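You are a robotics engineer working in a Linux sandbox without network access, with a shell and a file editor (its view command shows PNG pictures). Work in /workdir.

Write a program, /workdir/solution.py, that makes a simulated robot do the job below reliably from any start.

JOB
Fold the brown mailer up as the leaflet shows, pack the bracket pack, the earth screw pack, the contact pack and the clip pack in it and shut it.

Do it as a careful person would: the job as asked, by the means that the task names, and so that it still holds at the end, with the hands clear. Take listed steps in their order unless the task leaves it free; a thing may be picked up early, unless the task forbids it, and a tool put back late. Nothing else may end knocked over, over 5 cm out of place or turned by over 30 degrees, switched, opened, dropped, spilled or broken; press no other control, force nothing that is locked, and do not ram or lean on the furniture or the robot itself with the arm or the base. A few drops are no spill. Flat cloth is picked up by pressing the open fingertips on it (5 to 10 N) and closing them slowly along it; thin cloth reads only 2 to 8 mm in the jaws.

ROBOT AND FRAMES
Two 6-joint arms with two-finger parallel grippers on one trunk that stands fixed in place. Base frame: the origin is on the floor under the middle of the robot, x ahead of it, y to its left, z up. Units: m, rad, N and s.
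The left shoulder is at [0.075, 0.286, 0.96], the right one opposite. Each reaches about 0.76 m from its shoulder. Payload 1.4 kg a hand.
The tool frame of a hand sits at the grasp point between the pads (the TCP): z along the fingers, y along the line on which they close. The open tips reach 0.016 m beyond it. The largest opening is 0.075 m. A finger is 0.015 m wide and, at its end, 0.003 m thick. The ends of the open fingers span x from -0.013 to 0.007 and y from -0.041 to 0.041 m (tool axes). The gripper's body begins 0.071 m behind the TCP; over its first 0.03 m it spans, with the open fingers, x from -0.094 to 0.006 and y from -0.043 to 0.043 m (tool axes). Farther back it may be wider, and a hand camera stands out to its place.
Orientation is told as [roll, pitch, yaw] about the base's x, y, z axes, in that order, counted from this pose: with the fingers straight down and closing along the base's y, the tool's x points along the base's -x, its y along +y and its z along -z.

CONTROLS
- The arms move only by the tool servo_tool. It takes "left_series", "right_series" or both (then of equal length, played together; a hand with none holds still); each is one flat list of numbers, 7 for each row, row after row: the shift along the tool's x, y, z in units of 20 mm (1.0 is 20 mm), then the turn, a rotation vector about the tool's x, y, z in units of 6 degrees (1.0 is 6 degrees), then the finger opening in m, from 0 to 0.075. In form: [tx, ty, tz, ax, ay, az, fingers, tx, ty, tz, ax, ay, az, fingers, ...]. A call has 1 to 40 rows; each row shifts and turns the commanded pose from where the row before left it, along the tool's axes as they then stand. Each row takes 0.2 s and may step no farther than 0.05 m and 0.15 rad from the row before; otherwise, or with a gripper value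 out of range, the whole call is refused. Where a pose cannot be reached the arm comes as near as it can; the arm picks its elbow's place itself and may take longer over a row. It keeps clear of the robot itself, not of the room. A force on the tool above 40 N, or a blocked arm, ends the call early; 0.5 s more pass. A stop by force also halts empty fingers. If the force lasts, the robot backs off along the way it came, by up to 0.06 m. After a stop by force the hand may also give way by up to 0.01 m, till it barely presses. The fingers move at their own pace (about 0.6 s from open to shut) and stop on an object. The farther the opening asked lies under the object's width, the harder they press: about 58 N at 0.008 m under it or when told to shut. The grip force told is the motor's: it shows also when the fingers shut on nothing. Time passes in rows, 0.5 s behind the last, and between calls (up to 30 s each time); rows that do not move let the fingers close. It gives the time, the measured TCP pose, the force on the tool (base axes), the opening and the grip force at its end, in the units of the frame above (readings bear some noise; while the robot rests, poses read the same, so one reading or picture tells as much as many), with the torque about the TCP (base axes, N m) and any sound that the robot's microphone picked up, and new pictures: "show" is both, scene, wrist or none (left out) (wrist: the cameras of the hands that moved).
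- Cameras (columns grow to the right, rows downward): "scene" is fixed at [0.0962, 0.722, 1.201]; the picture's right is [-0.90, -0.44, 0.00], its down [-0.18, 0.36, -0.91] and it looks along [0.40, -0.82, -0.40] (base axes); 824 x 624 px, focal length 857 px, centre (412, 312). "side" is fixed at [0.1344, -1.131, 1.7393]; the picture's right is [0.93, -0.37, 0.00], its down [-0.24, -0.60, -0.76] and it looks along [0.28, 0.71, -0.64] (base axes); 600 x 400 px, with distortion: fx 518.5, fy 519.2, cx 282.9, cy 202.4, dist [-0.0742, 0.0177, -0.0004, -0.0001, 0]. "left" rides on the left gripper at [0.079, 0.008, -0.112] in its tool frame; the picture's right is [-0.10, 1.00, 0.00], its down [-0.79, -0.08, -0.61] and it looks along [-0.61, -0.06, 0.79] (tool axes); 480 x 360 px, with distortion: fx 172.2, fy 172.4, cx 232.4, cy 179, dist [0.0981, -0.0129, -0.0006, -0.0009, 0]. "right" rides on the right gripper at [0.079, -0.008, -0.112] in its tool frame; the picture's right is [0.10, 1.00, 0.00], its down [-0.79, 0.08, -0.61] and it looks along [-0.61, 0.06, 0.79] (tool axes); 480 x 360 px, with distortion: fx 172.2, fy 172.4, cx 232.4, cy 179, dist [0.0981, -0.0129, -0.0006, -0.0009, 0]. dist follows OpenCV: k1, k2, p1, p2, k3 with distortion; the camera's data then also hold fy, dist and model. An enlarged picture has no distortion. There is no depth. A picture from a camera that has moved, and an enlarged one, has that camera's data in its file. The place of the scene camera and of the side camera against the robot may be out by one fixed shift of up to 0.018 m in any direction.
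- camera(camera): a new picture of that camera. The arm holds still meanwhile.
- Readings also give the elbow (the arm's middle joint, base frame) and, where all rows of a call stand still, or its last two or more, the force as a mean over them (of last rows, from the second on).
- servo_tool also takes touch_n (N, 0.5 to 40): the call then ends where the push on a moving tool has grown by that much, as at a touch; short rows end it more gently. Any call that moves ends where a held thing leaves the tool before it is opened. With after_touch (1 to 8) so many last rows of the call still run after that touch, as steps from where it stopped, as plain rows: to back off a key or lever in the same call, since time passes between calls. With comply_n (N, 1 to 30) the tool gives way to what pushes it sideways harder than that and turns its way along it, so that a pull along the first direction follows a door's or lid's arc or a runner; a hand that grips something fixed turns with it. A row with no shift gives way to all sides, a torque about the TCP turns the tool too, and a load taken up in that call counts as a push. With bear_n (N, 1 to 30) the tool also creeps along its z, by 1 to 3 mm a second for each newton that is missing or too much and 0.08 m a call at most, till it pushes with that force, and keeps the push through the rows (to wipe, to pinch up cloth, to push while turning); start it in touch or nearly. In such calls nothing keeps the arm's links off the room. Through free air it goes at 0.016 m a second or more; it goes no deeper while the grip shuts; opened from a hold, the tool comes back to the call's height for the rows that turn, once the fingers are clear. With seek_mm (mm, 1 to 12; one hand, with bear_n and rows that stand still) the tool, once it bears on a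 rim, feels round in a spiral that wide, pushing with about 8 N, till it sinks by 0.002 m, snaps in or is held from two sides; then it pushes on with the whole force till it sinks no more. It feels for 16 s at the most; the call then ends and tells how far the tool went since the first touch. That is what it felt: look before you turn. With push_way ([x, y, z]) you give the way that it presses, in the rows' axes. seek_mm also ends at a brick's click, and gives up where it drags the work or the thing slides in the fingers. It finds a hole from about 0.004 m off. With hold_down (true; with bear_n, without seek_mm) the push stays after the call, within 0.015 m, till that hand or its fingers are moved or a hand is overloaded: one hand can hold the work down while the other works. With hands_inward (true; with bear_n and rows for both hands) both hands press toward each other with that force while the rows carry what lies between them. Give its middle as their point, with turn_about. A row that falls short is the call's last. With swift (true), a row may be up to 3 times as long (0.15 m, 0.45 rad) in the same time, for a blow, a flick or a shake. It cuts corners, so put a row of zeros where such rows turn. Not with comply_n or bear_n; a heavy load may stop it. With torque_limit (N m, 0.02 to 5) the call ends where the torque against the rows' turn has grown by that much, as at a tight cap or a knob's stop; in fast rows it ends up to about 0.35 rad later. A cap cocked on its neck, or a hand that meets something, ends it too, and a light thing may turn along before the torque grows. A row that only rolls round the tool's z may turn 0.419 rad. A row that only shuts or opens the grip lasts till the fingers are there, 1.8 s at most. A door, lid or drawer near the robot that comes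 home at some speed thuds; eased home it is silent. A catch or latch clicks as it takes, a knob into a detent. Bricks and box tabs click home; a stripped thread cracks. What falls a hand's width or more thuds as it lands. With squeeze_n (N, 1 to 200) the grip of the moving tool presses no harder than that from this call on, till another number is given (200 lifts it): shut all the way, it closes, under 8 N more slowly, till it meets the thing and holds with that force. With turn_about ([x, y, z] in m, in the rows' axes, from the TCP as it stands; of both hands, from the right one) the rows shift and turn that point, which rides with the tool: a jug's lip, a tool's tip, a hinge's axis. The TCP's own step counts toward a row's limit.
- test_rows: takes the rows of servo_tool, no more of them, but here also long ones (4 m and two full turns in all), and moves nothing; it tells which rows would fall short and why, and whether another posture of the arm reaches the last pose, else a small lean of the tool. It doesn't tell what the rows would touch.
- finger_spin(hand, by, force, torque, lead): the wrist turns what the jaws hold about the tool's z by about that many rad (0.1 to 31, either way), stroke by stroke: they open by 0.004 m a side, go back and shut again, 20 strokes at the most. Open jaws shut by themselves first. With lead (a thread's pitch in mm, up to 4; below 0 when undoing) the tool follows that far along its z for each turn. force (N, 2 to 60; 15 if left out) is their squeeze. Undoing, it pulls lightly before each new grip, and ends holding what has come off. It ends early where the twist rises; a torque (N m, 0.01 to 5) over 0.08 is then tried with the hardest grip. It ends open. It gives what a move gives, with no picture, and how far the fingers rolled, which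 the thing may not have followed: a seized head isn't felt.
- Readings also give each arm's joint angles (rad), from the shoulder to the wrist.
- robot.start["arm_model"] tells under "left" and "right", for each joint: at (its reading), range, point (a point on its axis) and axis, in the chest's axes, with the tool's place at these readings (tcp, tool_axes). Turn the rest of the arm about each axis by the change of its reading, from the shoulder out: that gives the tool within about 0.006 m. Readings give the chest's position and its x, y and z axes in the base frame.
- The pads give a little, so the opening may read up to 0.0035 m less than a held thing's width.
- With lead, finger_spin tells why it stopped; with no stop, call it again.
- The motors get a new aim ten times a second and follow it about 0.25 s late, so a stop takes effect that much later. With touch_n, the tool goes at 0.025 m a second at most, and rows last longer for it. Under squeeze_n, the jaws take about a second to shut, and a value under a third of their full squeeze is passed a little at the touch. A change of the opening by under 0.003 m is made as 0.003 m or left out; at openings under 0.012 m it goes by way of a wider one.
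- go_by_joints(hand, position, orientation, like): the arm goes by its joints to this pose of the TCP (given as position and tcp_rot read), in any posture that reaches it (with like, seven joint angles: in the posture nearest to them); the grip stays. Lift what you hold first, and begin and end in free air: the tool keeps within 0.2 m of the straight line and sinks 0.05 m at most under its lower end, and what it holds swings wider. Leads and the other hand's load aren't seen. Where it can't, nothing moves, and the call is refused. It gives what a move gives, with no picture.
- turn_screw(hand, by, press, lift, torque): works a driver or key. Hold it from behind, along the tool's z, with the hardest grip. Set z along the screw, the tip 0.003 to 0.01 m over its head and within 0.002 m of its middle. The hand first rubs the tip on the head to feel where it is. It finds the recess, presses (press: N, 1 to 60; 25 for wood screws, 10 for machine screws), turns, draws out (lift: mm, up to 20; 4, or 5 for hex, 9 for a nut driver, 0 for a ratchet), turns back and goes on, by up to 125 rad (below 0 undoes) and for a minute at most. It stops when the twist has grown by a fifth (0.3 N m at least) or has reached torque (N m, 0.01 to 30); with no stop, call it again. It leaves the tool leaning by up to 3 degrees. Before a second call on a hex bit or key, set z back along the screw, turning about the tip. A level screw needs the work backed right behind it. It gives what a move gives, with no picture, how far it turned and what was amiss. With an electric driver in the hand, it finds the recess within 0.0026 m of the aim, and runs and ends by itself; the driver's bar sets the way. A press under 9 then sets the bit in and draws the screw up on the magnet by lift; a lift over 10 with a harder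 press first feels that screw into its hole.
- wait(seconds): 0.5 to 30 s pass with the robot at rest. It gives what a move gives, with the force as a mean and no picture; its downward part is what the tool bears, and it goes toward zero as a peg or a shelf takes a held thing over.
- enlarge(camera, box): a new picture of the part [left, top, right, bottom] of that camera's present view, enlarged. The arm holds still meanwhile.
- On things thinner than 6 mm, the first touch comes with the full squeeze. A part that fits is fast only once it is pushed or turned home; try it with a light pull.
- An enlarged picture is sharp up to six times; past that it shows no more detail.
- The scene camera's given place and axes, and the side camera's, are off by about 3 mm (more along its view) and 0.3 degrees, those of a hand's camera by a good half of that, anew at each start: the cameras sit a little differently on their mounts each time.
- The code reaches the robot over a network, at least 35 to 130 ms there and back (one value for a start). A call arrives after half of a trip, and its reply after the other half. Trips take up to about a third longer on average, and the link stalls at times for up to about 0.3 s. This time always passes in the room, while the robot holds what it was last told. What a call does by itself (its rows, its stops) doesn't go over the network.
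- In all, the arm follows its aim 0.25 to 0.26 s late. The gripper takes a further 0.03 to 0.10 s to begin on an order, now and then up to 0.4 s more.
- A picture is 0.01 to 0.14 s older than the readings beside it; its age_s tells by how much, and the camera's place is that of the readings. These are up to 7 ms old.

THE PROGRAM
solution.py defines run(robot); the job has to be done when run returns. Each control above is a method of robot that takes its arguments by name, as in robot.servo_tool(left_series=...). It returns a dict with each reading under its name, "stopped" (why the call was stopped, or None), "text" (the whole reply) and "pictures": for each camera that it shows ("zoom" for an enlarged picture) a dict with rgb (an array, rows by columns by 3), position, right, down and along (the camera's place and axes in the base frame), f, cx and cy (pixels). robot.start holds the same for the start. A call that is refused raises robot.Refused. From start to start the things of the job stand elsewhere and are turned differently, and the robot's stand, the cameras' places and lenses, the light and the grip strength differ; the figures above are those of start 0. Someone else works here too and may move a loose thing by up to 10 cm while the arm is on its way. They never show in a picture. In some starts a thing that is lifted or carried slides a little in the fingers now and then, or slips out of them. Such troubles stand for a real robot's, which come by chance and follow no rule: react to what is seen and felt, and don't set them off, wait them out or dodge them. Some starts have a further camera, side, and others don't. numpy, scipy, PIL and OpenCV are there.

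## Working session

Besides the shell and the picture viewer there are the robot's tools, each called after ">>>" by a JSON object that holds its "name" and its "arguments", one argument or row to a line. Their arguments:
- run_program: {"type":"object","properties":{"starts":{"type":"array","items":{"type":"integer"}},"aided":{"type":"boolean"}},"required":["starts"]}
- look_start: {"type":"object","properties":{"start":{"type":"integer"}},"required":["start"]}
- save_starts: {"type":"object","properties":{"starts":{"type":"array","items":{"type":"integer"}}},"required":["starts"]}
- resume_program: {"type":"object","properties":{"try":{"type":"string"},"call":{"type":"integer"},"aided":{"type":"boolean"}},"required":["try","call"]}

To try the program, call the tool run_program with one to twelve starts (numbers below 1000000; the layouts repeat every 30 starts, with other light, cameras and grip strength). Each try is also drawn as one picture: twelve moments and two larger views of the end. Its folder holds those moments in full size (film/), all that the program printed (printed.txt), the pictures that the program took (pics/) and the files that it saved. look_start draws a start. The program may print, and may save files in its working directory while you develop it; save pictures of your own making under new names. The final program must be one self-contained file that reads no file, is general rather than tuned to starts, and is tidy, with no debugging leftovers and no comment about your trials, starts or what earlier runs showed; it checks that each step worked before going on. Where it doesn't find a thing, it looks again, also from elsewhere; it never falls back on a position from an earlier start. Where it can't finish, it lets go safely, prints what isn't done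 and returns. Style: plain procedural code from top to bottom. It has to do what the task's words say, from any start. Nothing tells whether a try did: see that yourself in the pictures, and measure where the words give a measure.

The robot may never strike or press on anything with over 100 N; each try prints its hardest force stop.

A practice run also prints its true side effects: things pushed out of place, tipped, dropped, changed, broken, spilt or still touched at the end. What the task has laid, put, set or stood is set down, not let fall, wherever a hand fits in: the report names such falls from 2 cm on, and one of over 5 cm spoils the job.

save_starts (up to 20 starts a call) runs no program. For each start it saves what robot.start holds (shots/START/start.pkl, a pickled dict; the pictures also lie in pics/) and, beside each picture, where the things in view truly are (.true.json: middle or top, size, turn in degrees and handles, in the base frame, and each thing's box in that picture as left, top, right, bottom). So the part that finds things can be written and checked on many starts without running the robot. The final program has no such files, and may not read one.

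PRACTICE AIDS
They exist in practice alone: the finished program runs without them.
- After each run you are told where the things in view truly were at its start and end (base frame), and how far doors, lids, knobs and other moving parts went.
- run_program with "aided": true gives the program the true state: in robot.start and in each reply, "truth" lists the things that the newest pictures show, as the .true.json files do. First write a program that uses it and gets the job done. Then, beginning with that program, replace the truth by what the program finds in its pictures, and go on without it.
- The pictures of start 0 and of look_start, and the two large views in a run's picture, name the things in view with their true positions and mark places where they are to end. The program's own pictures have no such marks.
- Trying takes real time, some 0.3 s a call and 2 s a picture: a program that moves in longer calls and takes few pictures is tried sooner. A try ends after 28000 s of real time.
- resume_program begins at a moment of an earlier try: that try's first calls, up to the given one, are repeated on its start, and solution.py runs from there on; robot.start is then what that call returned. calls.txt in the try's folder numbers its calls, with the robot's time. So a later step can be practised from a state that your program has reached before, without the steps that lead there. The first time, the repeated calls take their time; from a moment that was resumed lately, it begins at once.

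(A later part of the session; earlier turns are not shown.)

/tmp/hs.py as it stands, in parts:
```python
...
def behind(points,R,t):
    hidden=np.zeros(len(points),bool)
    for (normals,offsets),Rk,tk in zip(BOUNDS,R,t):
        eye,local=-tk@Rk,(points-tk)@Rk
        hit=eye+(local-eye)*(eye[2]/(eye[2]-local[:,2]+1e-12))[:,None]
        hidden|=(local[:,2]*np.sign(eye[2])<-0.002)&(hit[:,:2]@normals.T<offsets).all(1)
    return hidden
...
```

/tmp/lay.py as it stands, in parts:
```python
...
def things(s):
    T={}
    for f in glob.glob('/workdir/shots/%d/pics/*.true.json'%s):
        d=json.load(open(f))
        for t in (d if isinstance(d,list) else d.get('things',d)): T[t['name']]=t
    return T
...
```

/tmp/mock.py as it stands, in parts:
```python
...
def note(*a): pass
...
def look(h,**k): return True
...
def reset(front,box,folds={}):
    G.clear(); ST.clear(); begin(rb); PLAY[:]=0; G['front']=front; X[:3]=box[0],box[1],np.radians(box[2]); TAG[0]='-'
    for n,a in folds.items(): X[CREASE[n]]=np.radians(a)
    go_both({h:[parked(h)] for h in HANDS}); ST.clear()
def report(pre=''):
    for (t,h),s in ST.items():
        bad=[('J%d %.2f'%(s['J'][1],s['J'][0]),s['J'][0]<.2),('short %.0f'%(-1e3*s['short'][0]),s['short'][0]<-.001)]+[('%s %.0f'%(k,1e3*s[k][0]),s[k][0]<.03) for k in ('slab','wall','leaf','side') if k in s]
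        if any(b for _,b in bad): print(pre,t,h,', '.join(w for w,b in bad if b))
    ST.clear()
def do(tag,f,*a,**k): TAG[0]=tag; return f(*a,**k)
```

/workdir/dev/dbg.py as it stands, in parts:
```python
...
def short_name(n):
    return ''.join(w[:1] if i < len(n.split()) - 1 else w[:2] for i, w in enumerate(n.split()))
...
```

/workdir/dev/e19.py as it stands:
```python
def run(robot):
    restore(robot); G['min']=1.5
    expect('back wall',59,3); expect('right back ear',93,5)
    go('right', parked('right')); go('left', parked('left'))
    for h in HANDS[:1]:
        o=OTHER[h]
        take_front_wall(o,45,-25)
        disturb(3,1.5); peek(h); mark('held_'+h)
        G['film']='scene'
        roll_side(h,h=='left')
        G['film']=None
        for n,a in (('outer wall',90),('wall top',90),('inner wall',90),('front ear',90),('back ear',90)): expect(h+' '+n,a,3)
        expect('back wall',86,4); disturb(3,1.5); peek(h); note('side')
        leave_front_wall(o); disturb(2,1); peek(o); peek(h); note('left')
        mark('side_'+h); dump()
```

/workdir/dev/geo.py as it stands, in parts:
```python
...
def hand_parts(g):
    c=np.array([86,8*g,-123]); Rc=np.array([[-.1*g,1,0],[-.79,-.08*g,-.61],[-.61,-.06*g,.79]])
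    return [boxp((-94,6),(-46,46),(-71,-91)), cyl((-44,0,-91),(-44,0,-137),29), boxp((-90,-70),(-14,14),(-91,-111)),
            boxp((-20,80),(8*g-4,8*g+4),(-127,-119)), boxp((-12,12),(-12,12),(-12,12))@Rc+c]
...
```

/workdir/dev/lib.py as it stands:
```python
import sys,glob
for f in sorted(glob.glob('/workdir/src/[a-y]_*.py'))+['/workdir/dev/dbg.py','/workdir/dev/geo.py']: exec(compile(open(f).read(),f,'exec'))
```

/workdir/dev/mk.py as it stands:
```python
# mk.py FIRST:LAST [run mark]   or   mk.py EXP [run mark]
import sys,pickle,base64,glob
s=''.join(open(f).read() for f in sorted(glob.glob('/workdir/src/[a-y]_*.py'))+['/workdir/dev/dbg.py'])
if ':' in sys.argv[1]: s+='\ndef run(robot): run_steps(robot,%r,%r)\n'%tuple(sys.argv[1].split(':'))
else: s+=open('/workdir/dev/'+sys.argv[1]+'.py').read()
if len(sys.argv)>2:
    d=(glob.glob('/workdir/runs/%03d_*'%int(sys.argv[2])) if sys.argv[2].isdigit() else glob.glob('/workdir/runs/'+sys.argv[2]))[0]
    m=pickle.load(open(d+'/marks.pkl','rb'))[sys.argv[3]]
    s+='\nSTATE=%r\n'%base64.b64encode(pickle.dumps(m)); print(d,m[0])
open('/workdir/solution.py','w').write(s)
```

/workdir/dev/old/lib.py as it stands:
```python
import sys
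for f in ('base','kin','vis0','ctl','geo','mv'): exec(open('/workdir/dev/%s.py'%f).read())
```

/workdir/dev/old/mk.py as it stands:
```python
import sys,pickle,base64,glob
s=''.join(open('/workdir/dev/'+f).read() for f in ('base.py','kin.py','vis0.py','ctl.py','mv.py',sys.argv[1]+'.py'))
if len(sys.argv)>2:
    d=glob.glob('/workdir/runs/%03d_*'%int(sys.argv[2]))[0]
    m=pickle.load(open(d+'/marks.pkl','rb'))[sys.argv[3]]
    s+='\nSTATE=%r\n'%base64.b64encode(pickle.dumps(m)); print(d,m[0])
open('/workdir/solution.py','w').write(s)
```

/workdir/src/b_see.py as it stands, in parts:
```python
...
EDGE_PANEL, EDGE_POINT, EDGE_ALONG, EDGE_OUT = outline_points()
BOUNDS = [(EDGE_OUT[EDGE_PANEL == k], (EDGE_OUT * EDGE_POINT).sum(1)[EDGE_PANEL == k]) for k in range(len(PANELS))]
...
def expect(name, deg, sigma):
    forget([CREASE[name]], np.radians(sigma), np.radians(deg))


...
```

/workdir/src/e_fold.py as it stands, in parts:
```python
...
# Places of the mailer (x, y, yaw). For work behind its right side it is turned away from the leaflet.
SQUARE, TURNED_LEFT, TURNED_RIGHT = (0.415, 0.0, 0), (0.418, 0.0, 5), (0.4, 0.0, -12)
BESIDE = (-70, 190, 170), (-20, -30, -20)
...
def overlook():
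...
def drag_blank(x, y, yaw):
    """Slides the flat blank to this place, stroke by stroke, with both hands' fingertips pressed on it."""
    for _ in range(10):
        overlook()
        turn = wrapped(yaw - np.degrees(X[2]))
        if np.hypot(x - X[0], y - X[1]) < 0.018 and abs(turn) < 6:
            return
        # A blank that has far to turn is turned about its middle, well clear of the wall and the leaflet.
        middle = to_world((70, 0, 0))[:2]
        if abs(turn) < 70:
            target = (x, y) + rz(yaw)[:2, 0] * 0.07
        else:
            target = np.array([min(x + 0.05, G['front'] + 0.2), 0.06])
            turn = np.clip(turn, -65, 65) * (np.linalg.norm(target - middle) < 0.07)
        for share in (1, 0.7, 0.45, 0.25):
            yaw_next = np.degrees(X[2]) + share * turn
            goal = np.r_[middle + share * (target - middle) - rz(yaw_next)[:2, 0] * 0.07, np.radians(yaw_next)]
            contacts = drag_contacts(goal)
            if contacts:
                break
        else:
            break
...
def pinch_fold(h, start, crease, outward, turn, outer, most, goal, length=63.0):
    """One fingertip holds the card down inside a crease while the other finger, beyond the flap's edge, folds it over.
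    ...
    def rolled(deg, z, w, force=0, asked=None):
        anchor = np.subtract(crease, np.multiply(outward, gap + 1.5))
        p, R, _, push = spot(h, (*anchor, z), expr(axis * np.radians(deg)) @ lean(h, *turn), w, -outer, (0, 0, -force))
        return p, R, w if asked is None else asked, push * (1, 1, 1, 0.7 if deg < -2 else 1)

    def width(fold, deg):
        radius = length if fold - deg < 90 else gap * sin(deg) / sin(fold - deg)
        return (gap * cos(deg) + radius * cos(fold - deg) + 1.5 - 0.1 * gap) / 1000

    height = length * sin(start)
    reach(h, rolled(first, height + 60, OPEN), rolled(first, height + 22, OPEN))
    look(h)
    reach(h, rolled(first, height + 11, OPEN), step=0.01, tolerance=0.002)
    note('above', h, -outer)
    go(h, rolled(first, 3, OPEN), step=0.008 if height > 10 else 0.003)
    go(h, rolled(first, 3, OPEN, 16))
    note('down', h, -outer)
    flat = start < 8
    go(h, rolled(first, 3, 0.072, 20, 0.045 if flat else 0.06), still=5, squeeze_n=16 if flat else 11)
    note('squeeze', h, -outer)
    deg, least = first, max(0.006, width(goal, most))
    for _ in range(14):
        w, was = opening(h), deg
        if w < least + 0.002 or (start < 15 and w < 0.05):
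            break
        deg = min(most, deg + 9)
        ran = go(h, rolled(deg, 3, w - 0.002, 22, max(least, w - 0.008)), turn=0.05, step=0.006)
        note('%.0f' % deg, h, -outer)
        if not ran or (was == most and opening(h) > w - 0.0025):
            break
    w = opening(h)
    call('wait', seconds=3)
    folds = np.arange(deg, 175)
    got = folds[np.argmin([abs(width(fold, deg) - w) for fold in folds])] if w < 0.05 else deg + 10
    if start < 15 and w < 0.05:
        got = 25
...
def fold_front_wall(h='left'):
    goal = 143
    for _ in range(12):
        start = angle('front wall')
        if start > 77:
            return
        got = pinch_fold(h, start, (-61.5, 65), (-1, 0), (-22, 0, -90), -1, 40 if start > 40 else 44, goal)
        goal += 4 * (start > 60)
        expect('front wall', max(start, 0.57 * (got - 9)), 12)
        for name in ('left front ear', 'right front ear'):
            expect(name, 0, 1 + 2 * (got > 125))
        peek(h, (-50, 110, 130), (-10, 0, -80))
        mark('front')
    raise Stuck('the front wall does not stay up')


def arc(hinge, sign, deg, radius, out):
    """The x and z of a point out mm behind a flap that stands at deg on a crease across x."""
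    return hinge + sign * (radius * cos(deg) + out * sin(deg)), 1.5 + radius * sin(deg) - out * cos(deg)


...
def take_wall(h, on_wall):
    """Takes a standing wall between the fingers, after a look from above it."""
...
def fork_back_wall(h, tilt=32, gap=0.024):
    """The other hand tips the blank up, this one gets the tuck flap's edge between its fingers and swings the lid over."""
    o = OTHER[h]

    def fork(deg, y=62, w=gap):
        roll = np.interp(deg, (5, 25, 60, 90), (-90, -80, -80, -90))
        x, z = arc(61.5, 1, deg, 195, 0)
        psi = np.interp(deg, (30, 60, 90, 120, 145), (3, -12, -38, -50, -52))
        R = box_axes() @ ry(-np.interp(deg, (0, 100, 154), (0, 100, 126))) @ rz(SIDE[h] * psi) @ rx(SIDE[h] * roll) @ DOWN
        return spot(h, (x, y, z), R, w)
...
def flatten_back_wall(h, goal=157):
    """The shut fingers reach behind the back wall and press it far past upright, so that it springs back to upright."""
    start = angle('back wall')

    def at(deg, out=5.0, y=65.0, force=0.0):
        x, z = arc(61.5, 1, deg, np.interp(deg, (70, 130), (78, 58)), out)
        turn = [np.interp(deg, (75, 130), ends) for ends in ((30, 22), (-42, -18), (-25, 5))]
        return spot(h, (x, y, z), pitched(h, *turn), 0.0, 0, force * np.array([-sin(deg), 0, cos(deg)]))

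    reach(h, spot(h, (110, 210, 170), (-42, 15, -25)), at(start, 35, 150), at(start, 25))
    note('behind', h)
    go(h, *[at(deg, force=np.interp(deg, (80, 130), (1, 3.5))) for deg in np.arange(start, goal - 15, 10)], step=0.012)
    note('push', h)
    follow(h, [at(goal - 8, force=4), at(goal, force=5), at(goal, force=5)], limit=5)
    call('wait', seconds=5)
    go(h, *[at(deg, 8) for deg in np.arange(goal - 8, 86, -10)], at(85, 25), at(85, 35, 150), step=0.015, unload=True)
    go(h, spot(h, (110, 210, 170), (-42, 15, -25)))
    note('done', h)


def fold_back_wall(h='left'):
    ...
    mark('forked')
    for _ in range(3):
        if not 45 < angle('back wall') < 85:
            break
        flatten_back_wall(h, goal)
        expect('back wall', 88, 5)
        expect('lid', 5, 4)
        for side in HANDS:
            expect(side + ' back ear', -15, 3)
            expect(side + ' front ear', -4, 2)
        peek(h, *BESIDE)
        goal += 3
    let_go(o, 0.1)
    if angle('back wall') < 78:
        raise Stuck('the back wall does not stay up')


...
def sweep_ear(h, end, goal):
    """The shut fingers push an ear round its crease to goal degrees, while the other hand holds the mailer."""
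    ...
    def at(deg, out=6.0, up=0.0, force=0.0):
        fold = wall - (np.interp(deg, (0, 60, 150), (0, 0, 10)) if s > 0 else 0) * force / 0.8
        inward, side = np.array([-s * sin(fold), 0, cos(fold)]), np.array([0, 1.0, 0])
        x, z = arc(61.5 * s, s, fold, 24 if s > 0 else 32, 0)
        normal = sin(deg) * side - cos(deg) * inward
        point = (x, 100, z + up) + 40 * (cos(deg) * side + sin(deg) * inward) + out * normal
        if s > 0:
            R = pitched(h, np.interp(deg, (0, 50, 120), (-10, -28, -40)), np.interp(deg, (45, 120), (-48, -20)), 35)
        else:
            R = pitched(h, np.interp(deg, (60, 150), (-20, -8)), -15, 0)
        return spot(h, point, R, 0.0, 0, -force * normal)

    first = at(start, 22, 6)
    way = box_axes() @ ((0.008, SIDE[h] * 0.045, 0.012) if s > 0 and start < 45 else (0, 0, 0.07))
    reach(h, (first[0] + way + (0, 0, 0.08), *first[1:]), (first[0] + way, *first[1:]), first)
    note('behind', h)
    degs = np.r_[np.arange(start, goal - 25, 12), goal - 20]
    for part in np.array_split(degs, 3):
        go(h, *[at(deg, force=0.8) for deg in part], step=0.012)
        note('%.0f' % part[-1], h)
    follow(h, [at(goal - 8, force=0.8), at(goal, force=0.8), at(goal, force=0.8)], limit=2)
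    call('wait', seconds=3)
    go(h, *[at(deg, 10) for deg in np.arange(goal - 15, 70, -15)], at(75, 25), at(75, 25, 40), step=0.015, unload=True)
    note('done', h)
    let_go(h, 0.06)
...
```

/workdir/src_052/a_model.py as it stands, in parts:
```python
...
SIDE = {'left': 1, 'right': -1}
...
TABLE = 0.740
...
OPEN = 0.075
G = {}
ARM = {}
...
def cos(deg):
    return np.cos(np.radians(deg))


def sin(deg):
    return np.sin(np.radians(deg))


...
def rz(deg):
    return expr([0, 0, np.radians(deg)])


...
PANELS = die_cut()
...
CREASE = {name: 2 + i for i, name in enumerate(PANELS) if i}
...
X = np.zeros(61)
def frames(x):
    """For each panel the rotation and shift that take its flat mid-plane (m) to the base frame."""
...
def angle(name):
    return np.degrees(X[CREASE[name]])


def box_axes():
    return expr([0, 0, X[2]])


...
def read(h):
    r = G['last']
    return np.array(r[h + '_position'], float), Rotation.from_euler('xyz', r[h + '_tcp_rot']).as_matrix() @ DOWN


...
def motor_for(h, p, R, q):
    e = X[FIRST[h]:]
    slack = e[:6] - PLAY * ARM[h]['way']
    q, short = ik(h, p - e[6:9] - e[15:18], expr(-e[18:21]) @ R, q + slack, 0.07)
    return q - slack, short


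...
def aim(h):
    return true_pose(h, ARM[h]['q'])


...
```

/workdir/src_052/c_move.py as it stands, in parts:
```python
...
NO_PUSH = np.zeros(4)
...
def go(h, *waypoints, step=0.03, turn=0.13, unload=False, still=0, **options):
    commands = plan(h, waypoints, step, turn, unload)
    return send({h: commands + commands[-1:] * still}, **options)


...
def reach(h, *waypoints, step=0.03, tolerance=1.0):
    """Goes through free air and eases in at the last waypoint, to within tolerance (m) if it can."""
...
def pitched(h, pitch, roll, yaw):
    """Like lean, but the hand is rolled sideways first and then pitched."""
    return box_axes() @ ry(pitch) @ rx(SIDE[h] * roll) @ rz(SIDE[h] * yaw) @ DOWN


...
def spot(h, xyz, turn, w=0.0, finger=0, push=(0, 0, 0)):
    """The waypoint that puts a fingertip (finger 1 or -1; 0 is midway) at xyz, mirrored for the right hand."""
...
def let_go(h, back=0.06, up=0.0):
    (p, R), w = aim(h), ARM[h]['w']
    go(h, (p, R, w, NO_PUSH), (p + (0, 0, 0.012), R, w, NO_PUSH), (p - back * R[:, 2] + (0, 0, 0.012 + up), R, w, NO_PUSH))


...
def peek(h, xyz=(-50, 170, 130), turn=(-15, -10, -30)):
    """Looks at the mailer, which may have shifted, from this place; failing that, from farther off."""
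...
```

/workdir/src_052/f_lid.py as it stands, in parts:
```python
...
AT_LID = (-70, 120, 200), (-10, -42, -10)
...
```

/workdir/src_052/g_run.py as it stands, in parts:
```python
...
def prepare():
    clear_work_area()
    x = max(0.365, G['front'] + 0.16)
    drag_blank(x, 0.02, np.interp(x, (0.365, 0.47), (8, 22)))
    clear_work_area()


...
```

```bash
cd /workdir && cat > /tmp/clr.py <<'E'
exec(open('/tmp/mock.py').read())
from scipy.spatial import ConvexHull
def cloud(names):
    F=frames(X); out={}
    for n in names:
        k=list(PANELS).index(n); R,t=F[n]
        g=np.array([(x,y,0) for x in np.arange(-124,305,3.) for y in np.arange(-236,237,3.)])/1000
        N,o=BOUNDS[k]; g=np.vstack([g[(g@N.T<o).all(1)],EDGE_POINT[EDGE_PANEL==k]]); out[n]=g@R.T+t
    return out
def hand_eqs(h,w):
    parts=hand_parts(SIDE[h])+[cyl((-44,0,-137),(-44,0,-198),30)]+[p*[1,s,1]+[0,s*w*500,0] for p in GFINGER[1:] for s in (1,-1)]
    return parts,[ConvexHull(p).equations for p in parts]
_E={}
def clear(h,wp,C):
    p,R,w,_=wp
    if (h,round(w,3)) not in _E: _E[h,round(w,3)]=hand_eqs(h,w)
    parts,E=_E[h,round(w,3)]; out={}
    for n,P in C.items():
        L=(P-p)@R*1000; d=[(L@e[:,:3].T+e[:,3]).max(1).min()-1.5 for e in E]; out[n]=(min(d),int(np.argmin(d)))
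    out['table']=(min(((q/1000@R.T+p)[:,2].min()-TABLE)*1000 for q in parts),0)
    return out
E
cat > /tmp/m6.py <<'E'
exec(open('/tmp/clr.py').read())
def at(h,deg,P,Ro,Y,out=6.0,up=0.0,force=0.8,wall=88,z0=24):
    s=1; fold = wall - np.interp(deg, (0, 60, 150), (0, 0, 10))* force / 0.8
    inward, side = np.array([-s * sin(fold), 0, cos(fold)]), np.array([0, 1.0, 0])
    x, z = arc(61.5 * s, s, fold, z0, 0)
    normal = sin(deg) * side - cos(deg) * inward
    point = (x, 100, z + up) + 40 * (cos(deg) * side + sin(deg) * inward) + out * normal
    return spot(h, point, pitched(h,P,Ro,Y), 0.0, 0, -force * normal)
if __name__=='__main__':
  for h,box in (('right',(.4,0,-12)),('left',(.41,0,-7))):
    reset(.15,box,{'front wall':80,'back wall':88,'lid':3})
    for deg in (-18,0,15,30,45,60,75,90,105,120,150):
        X[CREASE[h+' back ear']]=np.radians(deg)
        C=cloud([h+' lid wing','lid','back wall',h+' back ear','front wall',h+' front ear'])
        wp=at(h,deg,np.interp(deg, (0, 50, 120), (-10, -28, -40)), np.interp(deg, (45, 120), (-48, -20)), 35)
        q,sh=motor_for(h,wp[0],wp[1],ARM[h]['home']); lo,hi=ARM[h]['range'].T
        print(h,deg,' '.join('%s %.0f/%d'%(short_name(n),*v) for n,v in clear(h,wp,C).items()),np.minimum(q-lo,hi-q).round(2))
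E
python /tmp/m6.py
```

```text
right -18 rlwi 27/8 li 39/6 bwa 26/6 rbea -5/6 fwa 119/4 rfea 81/4 ta 26/0 [2.58 1.29 1.05 1.52 0.76 1.16]
right 0 rlwi 20/0 li 48/6 bwa 31/7 rbea -5/7 fwa 114/4 rfea 76/4 ta 26/0 [2.58 1.32 0.98 1.49 0.75 1.16]
right 15 rlwi 23/0 li 54/7 bwa 34/7 rbea -3/7 fwa 102/4 rfea 65/4 ta 30/0 [2.59 1.37 0.86 1.32 0.78 1.16]
right 30 rlwi 27/0 li 56/7 bwa 36/7 rbea -0/6 fwa 88/4 rfea 52/4 ta 31/0 [2.61 1.41 0.74 1.13 0.81 1.15]
right 45 rlwi 28/0 li 55/7 bwa 35/7 rbea 1/6 fwa 73/4 rfea 45/4 ta 31/0 [2.64 1.42 0.64 0.95 0.84 1.13]
right 60 rlwi 21/0 li 53/6 bwa 33/7 rbea 2/6 fwa 56/4 rfea 46/4 ta 33/0 [2.72 1.49 0.56 0.88 1.   1.1 ]
right 75 rlwi 15/0 li 46/6 bwa 28/7 rbea 3/6 fwa 54/4 rfea 47/4 ta 34/0 [2.79 1.55 0.52 0.87 1.17 1.05]
right 90 rlwi 8/0 li 37/6 bwa 27/6 rbea 3/6 fwa 51/4 rfea 41/7 ta 36/0 [2.69 1.6  0.5  0.89 1.34 1.01]
right 105 rlwi -1/0 li 28/6 bwa 26/6 rbea 4/6 fwa 48/4 rfea 30/0 ta 37/0 [2.59 1.62 0.52 0.94 1.51 0.96]
right 120 rlwi 2/0 li 22/0 bwa 25/6 rbea 5/6 fwa 44/4 rfea 22/0 ta 38/0 [2.51 1.63 0.57 1.   1.39 0.91]
right 150 rlwi -7/0 li 7/0 bwa 13/6 rbea 1/6 fwa 31/4 rfea 27/0 ta 37/0 [2.5  1.58 0.66 1.04 1.38 0.9 ]
left -18 llwi 27/9 li 40/7 bwa 26/6 lbea -5/7 fwa 119/4 lfea 81/4 ta 26/0 [2.64 0.95 1.2  0.84 0.69 1.55]
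left 0 llwi 20/0 li 48/7 bwa 31/6 lbea -4/6 fwa 114/4 lfea 76/4 ta 26/0 [2.63 0.99 1.28 0.87 0.69 1.56]
left 15 llwi 22/0 li 54/6 bwa 34/6 lbea -3/6 fwa 102/4 lfea 65/4 ta 30/0 [2.63 1.08 1.47 1.06 0.68 1.57]
left 30 llwi 25/0 li 57/6 bwa 36/6 lbea -0/7 fwa 88/4 lfea 52/4 ta 31/0 [2.63 1.16 1.37 1.26 0.67 1.56]
left 45 llwi 27/0 li 56/6 bwa 35/6 lbea 1/7 fwa 73/4 lfea 45/4 ta 31/0 [2.64 1.22 1.22 1.45 0.67 1.54]
left 60 llwi 21/0 li 54/7 bwa 33/6 lbea 1/7 fwa 56/4 lfea 46/4 ta 33/0 [2.68 1.31 1.06 1.44 0.78 1.48]
left 75 llwi 15/0 li 47/7 bwa 28/6 lbea 2/7 fwa 54/4 lfea 47/4 ta 34/0 [2.74 1.39 0.95 1.33 0.91 1.42]
left 90 llwi 8/0 li 38/7 bwa 27/7 lbea 3/7 fwa 51/4 lfea 41/6 ta 36/0 [2.8  1.45 0.87 1.23 1.05 1.36]
left 105 llwi -1/0 li 28/7 bwa 26/7 lbea 4/7 fwa 48/4 lfea 30/6 ta 37/0 [2.72 1.49 0.82 1.16 1.2  1.3 ]
left 120 llwi 2/0 li 23/0 bwa 25/7 lbea 5/7 fwa 44/4 lfea 22/0 ta 38/0 [2.65 1.51 0.79 1.12 1.35 1.25]
left 150 llwi -7/0 li 8/0 bwa 13/7 lbea 2/7 fwa 31/4 lfea 27/0 ta 37/0 [2.61 1.47 0.88 1.15 1.38 1.23]
```

```bash
cd /workdir && cat > /tmp/m7.py <<'E'
exec(open('/tmp/m6.py').read().split("if __name__")[0])
import itertools
cases=[]
for deg in (-18,20,50,75,100,125,155):
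    res={}
    for h,box in (('right',(.4,0,-12)),('left',(.41,0,-7))):
        reset(.15,box,{'front wall':80,'back wall':np.interp(deg,(50,155),(88,74)),'lid':3}); X[CREASE[h+' back ear']]=np.radians(deg)
        C=cloud([h+' lid wing','lid','back wall',h+' back ear','front wall',h+' front ear']); C={n:P[::2] for n,P in C.items()}
        lo,hi=ARM[h]['range'].T
        for P,Ro,Y in itertools.product((-10,-20,-30,-40,-48),(-55,-48,-40,-30,-20),(20,35,50,65,80)):
            wp=at(h,deg,P,Ro,Y); q,sh=motor_for(h,wp[0],wp[1],ARM[h]['home']); c=clear(h,wp,C); e=c.pop(h+' back ear')[0]
            res.setdefault((P,Ro,Y),[]).append((min(v[0] for v in c.values()),e,(np.minimum(q-lo,hi-q)-(0,0,.2,0,0,0)).min()-100*sh))
    R={k:np.min(v,0) for k,v in res.items()}
    best=sorted(R,key=lambda k:-min(R[k][0]/20,(R[k][1]+8)/8,R[k][2]/.25))[:7]
    print(deg,' | '.join('%s %.0f %.0f %.2f'%(k,*R[k]) for k in best))
E
time python /tmp/m7.py
```

```text
-18 (-48, -30, 80) 15 -2 0.27 | (-48, -30, 65) 14 -2 0.29 | (-40, -30, 80) 15 -2 0.34 | (-48, -20, 80) 12 0 0.25 | (-48, -20, 65) 11 -1 0.28 | (-30, -30, 80) 21 -4 0.35 | (-48, -40, 35) 20 -4 0.35
20 (-10, -55, 20) 28 -0 0.57 | (-10, -48, 20) 21 -1 0.69 | (-10, -48, 35) 20 -1 0.69 | (-20, -55, 35) 21 -2 0.55 | (-20, -55, 20) 30 -2 0.55 | (-10, -48, 50) 16 -2 0.69 | (-20, -48, 35) 25 -2 0.58
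50 (-20, -55, 20) 27 3 0.53 | (-30, -55, 20) 29 2 0.42 | (-30, -55, 35) 30 2 0.42 | (-30, -48, 50) 26 2 0.37 | (-10, -55, 20) 24 4 0.57 | (-40, -55, 35) 24 2 0.34 | (-20, -48, 35) 23 2 0.50
75 (-30, -55, 35) 27 5 0.39 | (-30, -48, 50) 27 4 0.35 | (-40, -55, 35) 26 6 0.31 | (-30, -40, 50) 24 3 0.32 | (-40, -55, 20) 24 5 0.30 | (-30, -40, 65) 24 4 0.30 | (-20, -40, 65) 23 4 0.41
100 (-40, -48, 50) 26 7 0.28 | (-30, -48, 50) 22 8 0.36 | (-40, -55, 50) 22 10 0.32 | (-40, -20, 20) 22 4 0.35 | (-40, -55, 35) 22 11 0.32 | (-20, -40, 65) 21 6 0.42 | (-48, -20, 20) 30 4 0.26
125 (-48, -20, 20) 28 9 0.33 | (-40, -20, 20) 24 8 0.42 | (-48, -30, 20) 24 10 0.27 | (-48, -48, 50) 21 14 0.27 | (-48, -40, 20) 23 11 0.25 | (-48, -30, 35) 25 11 0.25 | (-48, -40, 35) 21 12 0.25
155 (-40, -20, 20) 19 8 0.51 | (-48, -20, 35) 19 11 0.39 | (-40, -20, 65) 18 12 0.39 | (-48, -40, 65) 17 10 0.32 | (-48, -20, 20) 17 11 0.42 | (-48, -48, 65) 16 9 0.28 | (-48, -30, 50) 16 11 0.32
real	0m12.469s
user	0m13.449s
sys	0m0.214s
```

```bash
cd /workdir && cat > /tmp/m8.py <<'E'
exec(open('/tmp/m6.py').read().split("if __name__")[0])
for h,box in (('right',(.4,0,-12)),('left',(.41,0,-7))):
  for wl,lid in ((90,0),(74,6)):
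    for deg in (-18,0,25,50,75,90,105,120,140,160):
        reset(.15,box,{'front wall':80,'back wall':wl if wl==90 else np.interp(deg,(50,155),(88,72)),'lid':lid})
        X[CREASE[h+' back ear']]=np.radians(deg)
        C=cloud([h+' lid wing','lid','back wall',h+' back ear','front wall',h+' front ear'])
        wp=at(h,deg,np.interp(deg,(0,50,100,150),(-12,-28,-40,-45)), np.interp(deg,(90,150),(-48,-26)), np.interp(deg,(20,80,150),(35,50,40)))
        q,sh=motor_for(h,wp[0],wp[1],ARM[h]['home']); lo,hi=ARM[h]['range'].T
        print(h,wl,deg,' '.join('%s %.0f/%d'%(short_name(n),*v) for n,v in clear(h,wp,C).items()),np.minimum(q-lo,hi-q).round(2)[2:5])
E
python /tmp/m8.py
```

```text
right 90 -18 rlwi 26/0 li 39/6 bwa 27/6 rbea -5/6 fwa 116/3 rfea 79/4 ta 28/0 [1.02 1.47 0.76]
right 90 0 rlwi 18/0 li 47/6 bwa 30/7 rbea -5/7 fwa 112/4 rfea 74/4 ta 28/0 [0.95 1.44 0.76]
right 90 25 rlwi 26/0 li 55/7 bwa 35/7 rbea -1/7 fwa 92/4 rfea 55/4 ta 30/0 [0.76 1.17 0.8 ]
right 90 50 rlwi 29/0 li 55/7 bwa 35/7 rbea 3/6 fwa 71/4 rfea 46/4 ta 31/0 [0.6  0.87 0.85]
right 90 75 rlwi 28/0 li 50/6 bwa 30/7 rbea 5/6 fwa 58/4 rfea 45/0 ta 30/0 [0.51 0.63 0.92]
right 90 90 rlwi 25/0 li 43/6 bwa 26/6 rbea 6/6 fwa 56/4 rfea 40/0 ta 33/0 [0.49 0.52 0.97]
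right 90 105 rlwi 16/0 li 34/6 bwa 24/6 rbea 7/6 fwa 51/4 rfea 33/0 ta 35/0 [0.46 0.52 1.14]
right 90 120 rlwi 6/0 li 23/6 bwa 21/6 rbea 7/6 fwa 44/4 rfea 28/0 ta 36/0 [0.47 0.59 1.31]
right 90 140 rlwi -3/0 li 15/6 bwa 16/6 rbea 4/6 fwa 35/4 rfea 21/0 ta 36/0 [0.52 0.7  1.51]
right 90 160 rlwi -7/0 li 7/6 bwa 7/6 rbea 0/6 fwa 21/3 rfea 20/3 ta 34/0 [0.59 0.78 1.46]
right 74 -18 rlwi 27/8 li 40/6 bwa 26/6 rbea -5/6 fwa 116/3 rfea 79/4 ta 28/0 [1.02 1.47 0.76]
right 74 0 rlwi 20/0 li 48/6 bwa 31/7 rbea -5/7 fwa 112/4 rfea 74/4 ta 28/0 [0.95 1.44 0.76]
right 74 25 rlwi 25/0 li 56/7 bwa 36/7 rbea -2/7 fwa 92/4 rfea 55/4 ta 30/0 [0.76 1.17 0.8 ]
right 74 50 rlwi 29/0 li 55/7 bwa 35/7 rbea 1/6 fwa 71/4 rfea 46/4 ta 31/0 [0.6  0.87 0.85]
right 74 75 rlwi 31/0 li 52/7 bwa 32/7 rbea 4/6 fwa 58/4 rfea 45/0 ta 30/0 [0.51 0.63 0.92]
right 74 90 rlwi 28/0 li 46/7 bwa 30/6 rbea 6/6 fwa 56/4 rfea 40/0 ta 33/0 [0.49 0.52 0.97]
right 74 105 rlwi 22/0 li 37/6 bwa 33/6 rbea 9/6 fwa 51/4 rfea 33/0 ta 35/0 [0.46 0.52 1.14]
right 74 120 rlwi 16/0 li 33/6 bwa 34/7 rbea 11/6 fwa 44/4 rfea 28/0 ta 36/0 [0.47 0.59 1.31]
right 74 140 rlwi 18/0 li 31/7 bwa 30/6 rbea 12/6 fwa 35/4 rfea 21/0 ta 36/0 [0.52 0.7  1.51]
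right 74 160 rlwi 18/8 li 24/6 bwa 22/6 rbea 11/6 fwa 21/3 rfea 20/3 ta 34/0 [0.59 0.78 1.46]
left 90 -18 llwi 26/0 li 40/7 bwa 27/6 lbea -5/7 fwa 117/3 lfea 79/4 ta 28/0 [1.25 0.9  0.69]
left 90 0 llwi 18/0 li 48/7 bwa 30/6 lbea -4/6 fwa 112/4 lfea 74/4 ta 28/0 [1.33 0.93 0.69]
left 90 25 llwi 25/0 li 55/6 bwa 35/6 lbea -1/6 fwa 92/4 lfea 55/4 ta 30/0 [1.41 1.22 0.67]
left 90 50 llwi 28/0 li 55/6 bwa 35/6 lbea 2/7 fwa 71/4 lfea 46/4 ta 31/0 [1.17 1.53 0.67]
left 90 75 llwi 27/0 li 50/6 bwa 30/6 lbea 4/7 fwa 58/4 lfea 45/0 ta 30/0 [1.02 1.29 0.67]
left 90 90 llwi 24/0 li 44/7 bwa 26/6 lbea 7/7 fwa 57/4 lfea 40/0 ta 33/0 [0.95 1.15 0.69]
left 90 105 llwi 16/0 li 34/7 bwa 24/7 lbea 7/7 fwa 51/4 lfea 33/0 ta 35/0 [0.86 1.02 0.82]
left 90 120 llwi 6/0 li 24/7 bwa 21/7 lbea 7/7 fwa 45/4 lfea 28/0 ta 36/0 [0.82 0.97 0.96]
left 90 140 llwi -3/9 li 15/7 bwa 16/7 lbea 5/7 fwa 35/4 lfea 21/0 ta 36/0 [0.8  0.95 1.16]
left 90 160 llwi -7/0 li 7/7 bwa 7/7 lbea 0/7 fwa 22/3 lfea 20/3 ta 34/0 [0.83 0.96 1.26]
left 74 -18 llwi 27/9 li 41/7 bwa 26/6 lbea -4/7 fwa 117/3 lfea 79/4 ta 28/0 [1.25 0.9  0.69]
left 74 0 llwi 20/0 li 49/7 bwa 31/6 lbea -5/6 fwa 112/4 lfea 74/4 ta 28/0 [1.33 0.93 0.69]
left 74 25 llwi 24/0 li 56/6 bwa 36/6 lbea -2/6 fwa 92/4 lfea 55/4 ta 30/0 [1.41 1.22 0.67]
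left 74 50 llwi 28/0 li 56/6 bwa 35/6 lbea 2/7 fwa 71/4 lfea 46/4 ta 31/0 [1.17 1.53 0.67]
left 74 75 llwi 29/0 li 52/6 bwa 32/6 lbea 5/7 fwa 58/4 lfea 45/0 ta 30/0 [1.02 1.29 0.67]
left 74 90 llwi 27/0 li 46/6 bwa 30/6 lbea 6/7 fwa 57/4 lfea 40/0 ta 33/0 [0.95 1.15 0.69]
left 74 105 llwi 22/0 li 38/7 bwa 33/7 lbea 9/7 fwa 51/4 lfea 33/0 ta 35/0 [0.86 1.02 0.82]
left 74 120 llwi 16/0 li 33/7 bwa 34/6 lbea 11/7 fwa 45/4 lfea 28/0 ta 36/0 [0.82 0.97 0.96]
left 74 140 llwi 17/0 li 31/6 bwa 30/6 lbea 12/7 fwa 35/4 lfea 21/0 ta 36/0 [0.8  0.95 1.16]
left 74 160 llwi 18/0 li 24/7 bwa 22/6 lbea 11/7 fwa 22/3 lfea 20/3 ta 34/0 [0.83 0.96 1.26]
```

```bash
cd /workdir && python - <<'E'
import re
p='src/e_fold.py'; s=open(p).read()
def rep(a,b):
    global s
    assert s.count(a)==1,(s.count(a),a); s=s.replace(a,b)
rep("""            R = pitched(h, np.interp(deg, (0, 50, 120), (-10, -28, -40)), np.interp(deg, (45, 120), (-48, -20)), 35)
""","""            R = pitched(h, np.interp(deg, (0, 50, 100, 150), (-12, -28, -40, -45)), np.interp(deg, (90, 150), (-48, -26)),
                        np.interp(deg, (20, 80, 150), (35, 50, 40)))
""")
rep("""    first = at(start, 22, 6)
    way = box_axes() @ ((0.008, SIDE[h] * 0.045, 0.012) if s > 0 and start < 45 else (0, 0, 0.07))
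    reach(h, (first[0] + way + (0, 0, 0.08), *first[1:]), (first[0] + way, *first[1:]), first)
    note('behind', h)
""","""    def behind(*shift):
        p, *rest = at(start, 24, 6)
        return p + box_axes() @ shift * 0.001, *rest

    x, y, z = (24, 45 * SIDE[h], 14) if s > 0 and start < 45 else (0, 0, 70)
    reach(h, behind(x, y, z + 80), behind(x, y, z), tolerance=0.004)
    look(h, spread=0)
    reach(h, behind(0, 0, 0), step=0.012)
    note('behind', h)
""")
rep("expect(side + ' back ear', -15, 3)","expect(side + ' back ear', -18, 3)")
rep("""        if np.hypot(x - X[0], y - X[1]) < 0.018 and abs(turn) < 6:""","""        if np.hypot(x - X[0], 0.6 * (y - X[1])) < 0.012 + 0.002 * attempt and abs(turn) < 6:""")
rep("""    for _ in range(10):
        overlook()""","""    for attempt in range(10):
        overlook()""")
rep("""            target = (x, y) + rz(yaw)[:2, 0] * 0.07
""","""            target = (x, y) + rz(yaw)[:2, 0] * 0.07
            target += np.clip(0.3 * (target - middle), -0.008, 0.008)
            turn += np.clip(0.25 * turn, -3, 3)
""")
rep("""    go(h, rolled(first, 3, OPEN, 16))
    note('down', h, -outer)
    flat = start < 8
    go(h, rolled(first, 3, 0.072, 20, 0.045 if flat else 0.06), still=5, squeeze_n=16 if flat else 11)
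    note('squeeze', h, -outer)
    deg, least = first, max(0.006, width(goal, most))
    for _ in range(14):
""","""    flat = start < 8
    if not (go(h, rolled(first, 3, OPEN, 16))
            and go(h, rolled(first, 3, 0.072, 20, 0.045 if flat else 0.06), still=5, squeeze_n=16 if flat else 11)):
        note('refused', h, -outer)
        go(h, (*aim(h), OPEN, NO_PUSH), still=3, squeeze_n=200)
        reach(h, rolled(first, 90, OPEN))
        return None
    note('squeeze', h, -outer)
    deg, least = first, max(0.006, width(goal, most))
    for _ in range(14):
""")
rep("""    goal = 143
    for _ in range(12):
        start = angle('front wall')
        if start > 77:
            return
        got = pinch_fold(h, start, (-61.5, 65), (-1, 0), (-22, 0, -90), -1, 40 if start > 40 else 44, goal)
        goal += 4 * (start > 60)
""","""    # Near the robot the pinch is made farther to the right, which keeps the wrist off the robot's body.
    goal, y, roll = 143, *(np.interp(X[0], (0.38, 0.42), ends) for ends in ((0, 65), (-17, -22)))
    for _ in range(12):
        start = angle('front wall')
        if start > 77:
            return
        got = pinch_fold(h, start, (-61.5, y), (-1, 0), (roll, 0, -90), -1, 40 if start > 40 else 44, goal)
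        if got is None:
            got, y = 0, max(-50, y - 25)
        goal += 4 * (start > 60)
""")
open(p,'w').write(s)
p='src/g_run.py'; s=open(p).read()
rep("""    x = max(0.365, G['front'] + 0.16)
    drag_blank(x, 0.02, np.interp(x, (0.365, 0.47), (8, 22)))
""","""    x = max(0.372, G['front'] + 0.16)
    drag_blank(x, np.interp(x, (0.38, 0.41), (0, 0.02)), np.interp(x, (0.41, 0.47), (14, 22)))
""")
open(p,'w').write(s)
E
cat > /tmp/m9.py <<'E'
exec(open('/tmp/mock.py').read())
for front,box in ((.15,(.36,0,9)),(.15,(.372,0,14)),(.15,(.385,0.0,20)),(.25,(.40,0.02,9)),(.25,(.41,0.02,15)),(.31,(.46,0.02,18))):
    print('--',front,box); reset(front,box)
    y, roll = (np.interp(X[0], (0.38, 0.42), ends) for ends in ((0, 65), (-17, -22)))
    for st in (0,20,60):
        G['minw']=0
        do('pinch%d'%st,lambda:(pinch_fold('left', st, (-61.5, y), (-1, 0), (roll, 0, -90), -1, 40 if st > 40 else 44, 141)))
    report()
for front in (.15,.31):
  for h,box in (('right',TURNED_RIGHT),('left',(.41,0,-7))):
    print('--',front,h); reset(front,box,{'front wall':80,'back wall':88,'left back ear':-18,'right back ear':-18})
    do('back',sweep_ear,h,'back',155); X[CREASE[h+' back ear']]=.9; do('back2',sweep_ear,h,'back',161); do('front',sweep_ear,h,'front',135); report()
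E
python /tmp/m9.py; python dev/mk.py :
```

```text
-- 0.15 (0.36, 0, 9)
-- 0.15 (0.372, 0, 14)
-- 0.15 (0.385, 0.0, 20)
-- 0.25 (0.4, 0.02, 9)
-- 0.25 (0.41, 0.02, 15)
-- 0.31 (0.46, 0.02, 18)
-- 0.15 right
 back r J3 0.11, leaf -7, side 17
 back2 r J3 0.11
 front r J3 0.13, slab 0
-- 0.15 left
 back l wall 26
-- 0.31 right
 back r J3 0.11, side 17
 back2 r J3 0.11
 front r J3 0.13, slab 0
-- 0.31 left
```

```bash
cd /workdir && cat > /tmp/lf.py <<'E'
exec(open('/tmp/lay.py').read().split('ims=[]')[0])
for s in (3,11,15,17,26,4,6,20,0):
    T=things(s); 
    print(s,[ (n,np.round(t.get('centre',t.get('top')),3).tolist(),np.round(t['size'],3).tolist(),round(t['yaw']),t.get('tilt')) for n,t in T.items() if 'leaflet' in n], np.round(T['brown mailer']['centre'],3))
E
python /tmp/lf.py
```

```text
3 [] [0.325 0.097 0.741]
11 [('leaflet', [0.603, -0.46, 0.883], [0.42, 0.145, 0.287], -91, 0)] [ 0.303 -0.119  0.741]
15 [] [ 0.321 -0.01   0.741]
17 [('leaflet', [0.599, -0.46, 0.883], [0.42, 0.145, 0.287], -87, 0)] [ 0.31  -0.073  0.741]
26 [] [ 0.307 -0.092  0.741]
4 [] [ 0.381 -0.036  0.741]
6 [] [ 0.377 -0.044  0.741]
20 [] [0.391 0.021 0.741]
0 [] [ 0.431 -0.064  0.741]
```

View /workdir/shots/15/pics/000_scene.png

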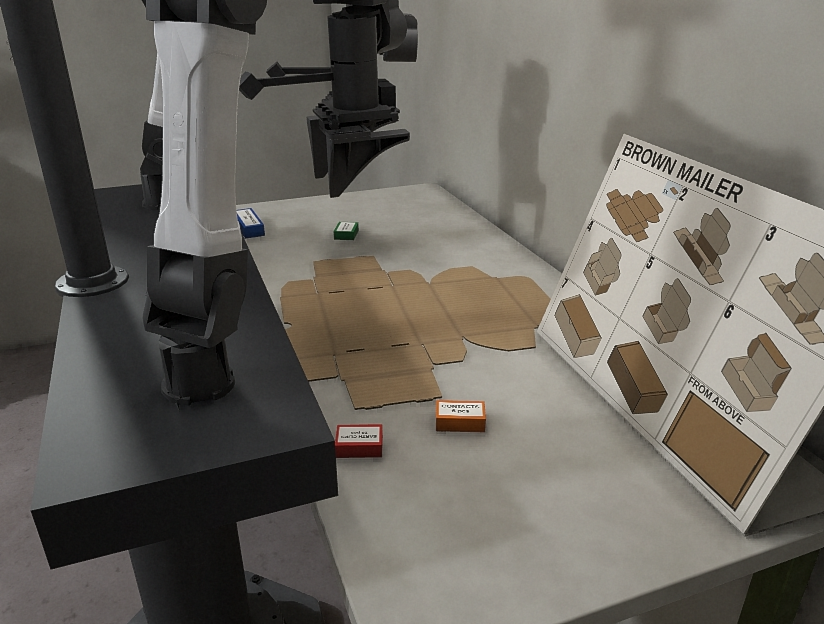

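```bash
cd /workdir && cat > /tmp/m10.py <<'E'
exec(open('/tmp/mock.py').read())
for box in ((.4,0,-12),(.4,.03,-18),(.395,.03,-15),(.4,.04,-22),(.41,.04,-25),(.39,.04,-18)):
    print('--',box); reset(.15,box,{'front wall':80,'back wall':88,'left back ear':-18,'right back ear':-18})
    do('hold',take_wall,'left',on_front_wall)
    do('peek',peek,'right')
    do('back',sweep_ear,'right','back',155); report()
E
python /tmp/m10.py
```

```text
-- (0.4, 0, -12)
 back r J3 0.11, leaf -7, side 17
-- (0.4, 0.03, -18)
 back r J3 -0.06, leaf 24, side 23
-- (0.395, 0.03, -15)
 back r J3 -0.01, leaf 14, side 23
-- (0.4, 0.04, -22)
 back r J3 -0.15, slab 30, side 23
-- (0.41, 0.04, -25)
 back r J3 -0.17, slab 28, side 23
-- (0.39, 0.04, -18)
 back r J3 -0.10
```

```bash
cd /workdir && cat > /tmp/m10.py <<'E'
exec(open('/tmp/mock.py').read())
_go=go;_reach=reach;N=[0]
def go(h,*a,**k): N[0]+=1; TAG[0]='go%d'%N[0]; r=_go(h,*a,**k); Q.append(ARM[h]['q'][2]); return r
def reach(h,*a,**k): N[0]+=1; TAG[0]='reach%d'%N[0]; r=_reach(h,*a,**k); Q.append(ARM[h]['q'][2]); return r
for box in ((.4,0,-12),(.4,.03,-18),(.39,0,-12),(.385,0.0,-14),(.395,-0.01,-18)):
    Q=[]
    print('--',box); reset(.15,box,{'front wall':80,'back wall':88,'left back ear':-18,'right back ear':-18})
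    take_wall('left',on_front_wall); report('hold')
    peek('right'); N[0]=0; Q=[]
    sweep_ear('right','back',155); report(); print(np.round(Q,2))
E
python /tmp/m10.py
```

```text
-- (0.4, 0, -12)
 reach1 r leaf -7, side 23
 reach2 r leaf -5, side 17
 go3 r leaf 12
 go4 r J3 0.19
 go5 r J3 0.16
 go9 r J3 0.14
 go10 r J3 0.11
[1.82 1.95 2.33 2.57 2.55 2.51 2.48 2.48 2.56 2.64]
-- (0.4, 0.03, -18)
 reach1 r leaf 24, side 23
 reach2 r leaf 25
 go4 r J3 0.11
 go5 r J3 0.11
 go9 r J3 0.07
 go10 r J3 -0.06
[2.07 2.14 2.48 2.64 2.54 2.48 2.45 2.45 2.68 2.82]
-- (0.39, 0, -12)
 reach1 r leaf 3, side 23
 reach2 r leaf 5, side 17
 go3 r leaf 22
 go4 r J3 0.15
 go5 r J3 0.12
 go9 r J3 0.10
 go10 r J3 0.07
[1.87 2.   2.37 2.61 2.59 2.55 2.52 2.52 2.6  2.68]
-- (0.385, 0.0, -14)
 reach1 r leaf 18, side 23
 reach2 r leaf 20, side 15
 go4 r J3 0.09
 go5 r J3 0.07
 go6 r J3 0.18
 go9 r J3 0.05
 go10 r J3 -0.00
[1.97 2.09 2.44 2.66 2.63 2.58 2.55 2.55 2.67 2.75]
-- (0.395, -0.01, -18)
 reach1 r leaf 29, side 23
 reach2 r side 12
 go3 r side 17
 go4 r J3 0.06
 go5 r J3 0.04
 go6 r J3 0.16
 go7 r J3 0.19
 go8 r J3 0.19
 go9 r J3 0.03
 go10 r J3 -0.06
[2.04 2.15 2.5  2.7  2.64 2.59 2.56 2.56 2.71 2.81]
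```

```bash
cd /workdir && sed -i 's/(0.418, 0.0, 5), (0.4, 0.0, -12)/(0.418, 0.0, 5), (0.4, 0.02, -16)/' src/e_fold.py && python - <<'E'
p='/workdir/src/e_fold.py'; s=open(p).read()
a="""    note('done', h)
    let_go(h, 0.06)
"""
assert s.count(a)==1
s=s.replace(a,"""    note('done', h)
    let_go(h, 0.03, 0.03)
""")
open(p,'w').write(s)
E
cat > /tmp/m11.py <<'E'
exec(open('/tmp/mock.py').read())
F={'front wall':89,'back wall':89,'lid':-10,'tuck flap':50}
for box in ((.4,0,-12),(.4,.02,-16)):
    print('--',box); reset(.15,box,F)
    do('take',take_wall,'left',on_side_wall); do('peek',peek,'right',*BESIDE); do('wing',fold_wing,'right'); do('peek2',peek,'right',*AT_LID); report()
    reset(.15,box,{'front wall':80,'back wall':88,'left back ear':-18,'right back ear':-18})
    do('hold',take_wall,'left',on_front_wall); do('peek',peek,'right'); do('ear',sweep_ear,'right','back',155); report()
E
python /tmp/m11.py; python dev/mk.py :
```

```text
-- (0.4, 0, -12)
 wing r leaf 17
 ear r J3 0.14, leaf -7, side 17
-- (0.4, 0.02, -16)
 ear r J3 0.07, leaf 14, side 20
```

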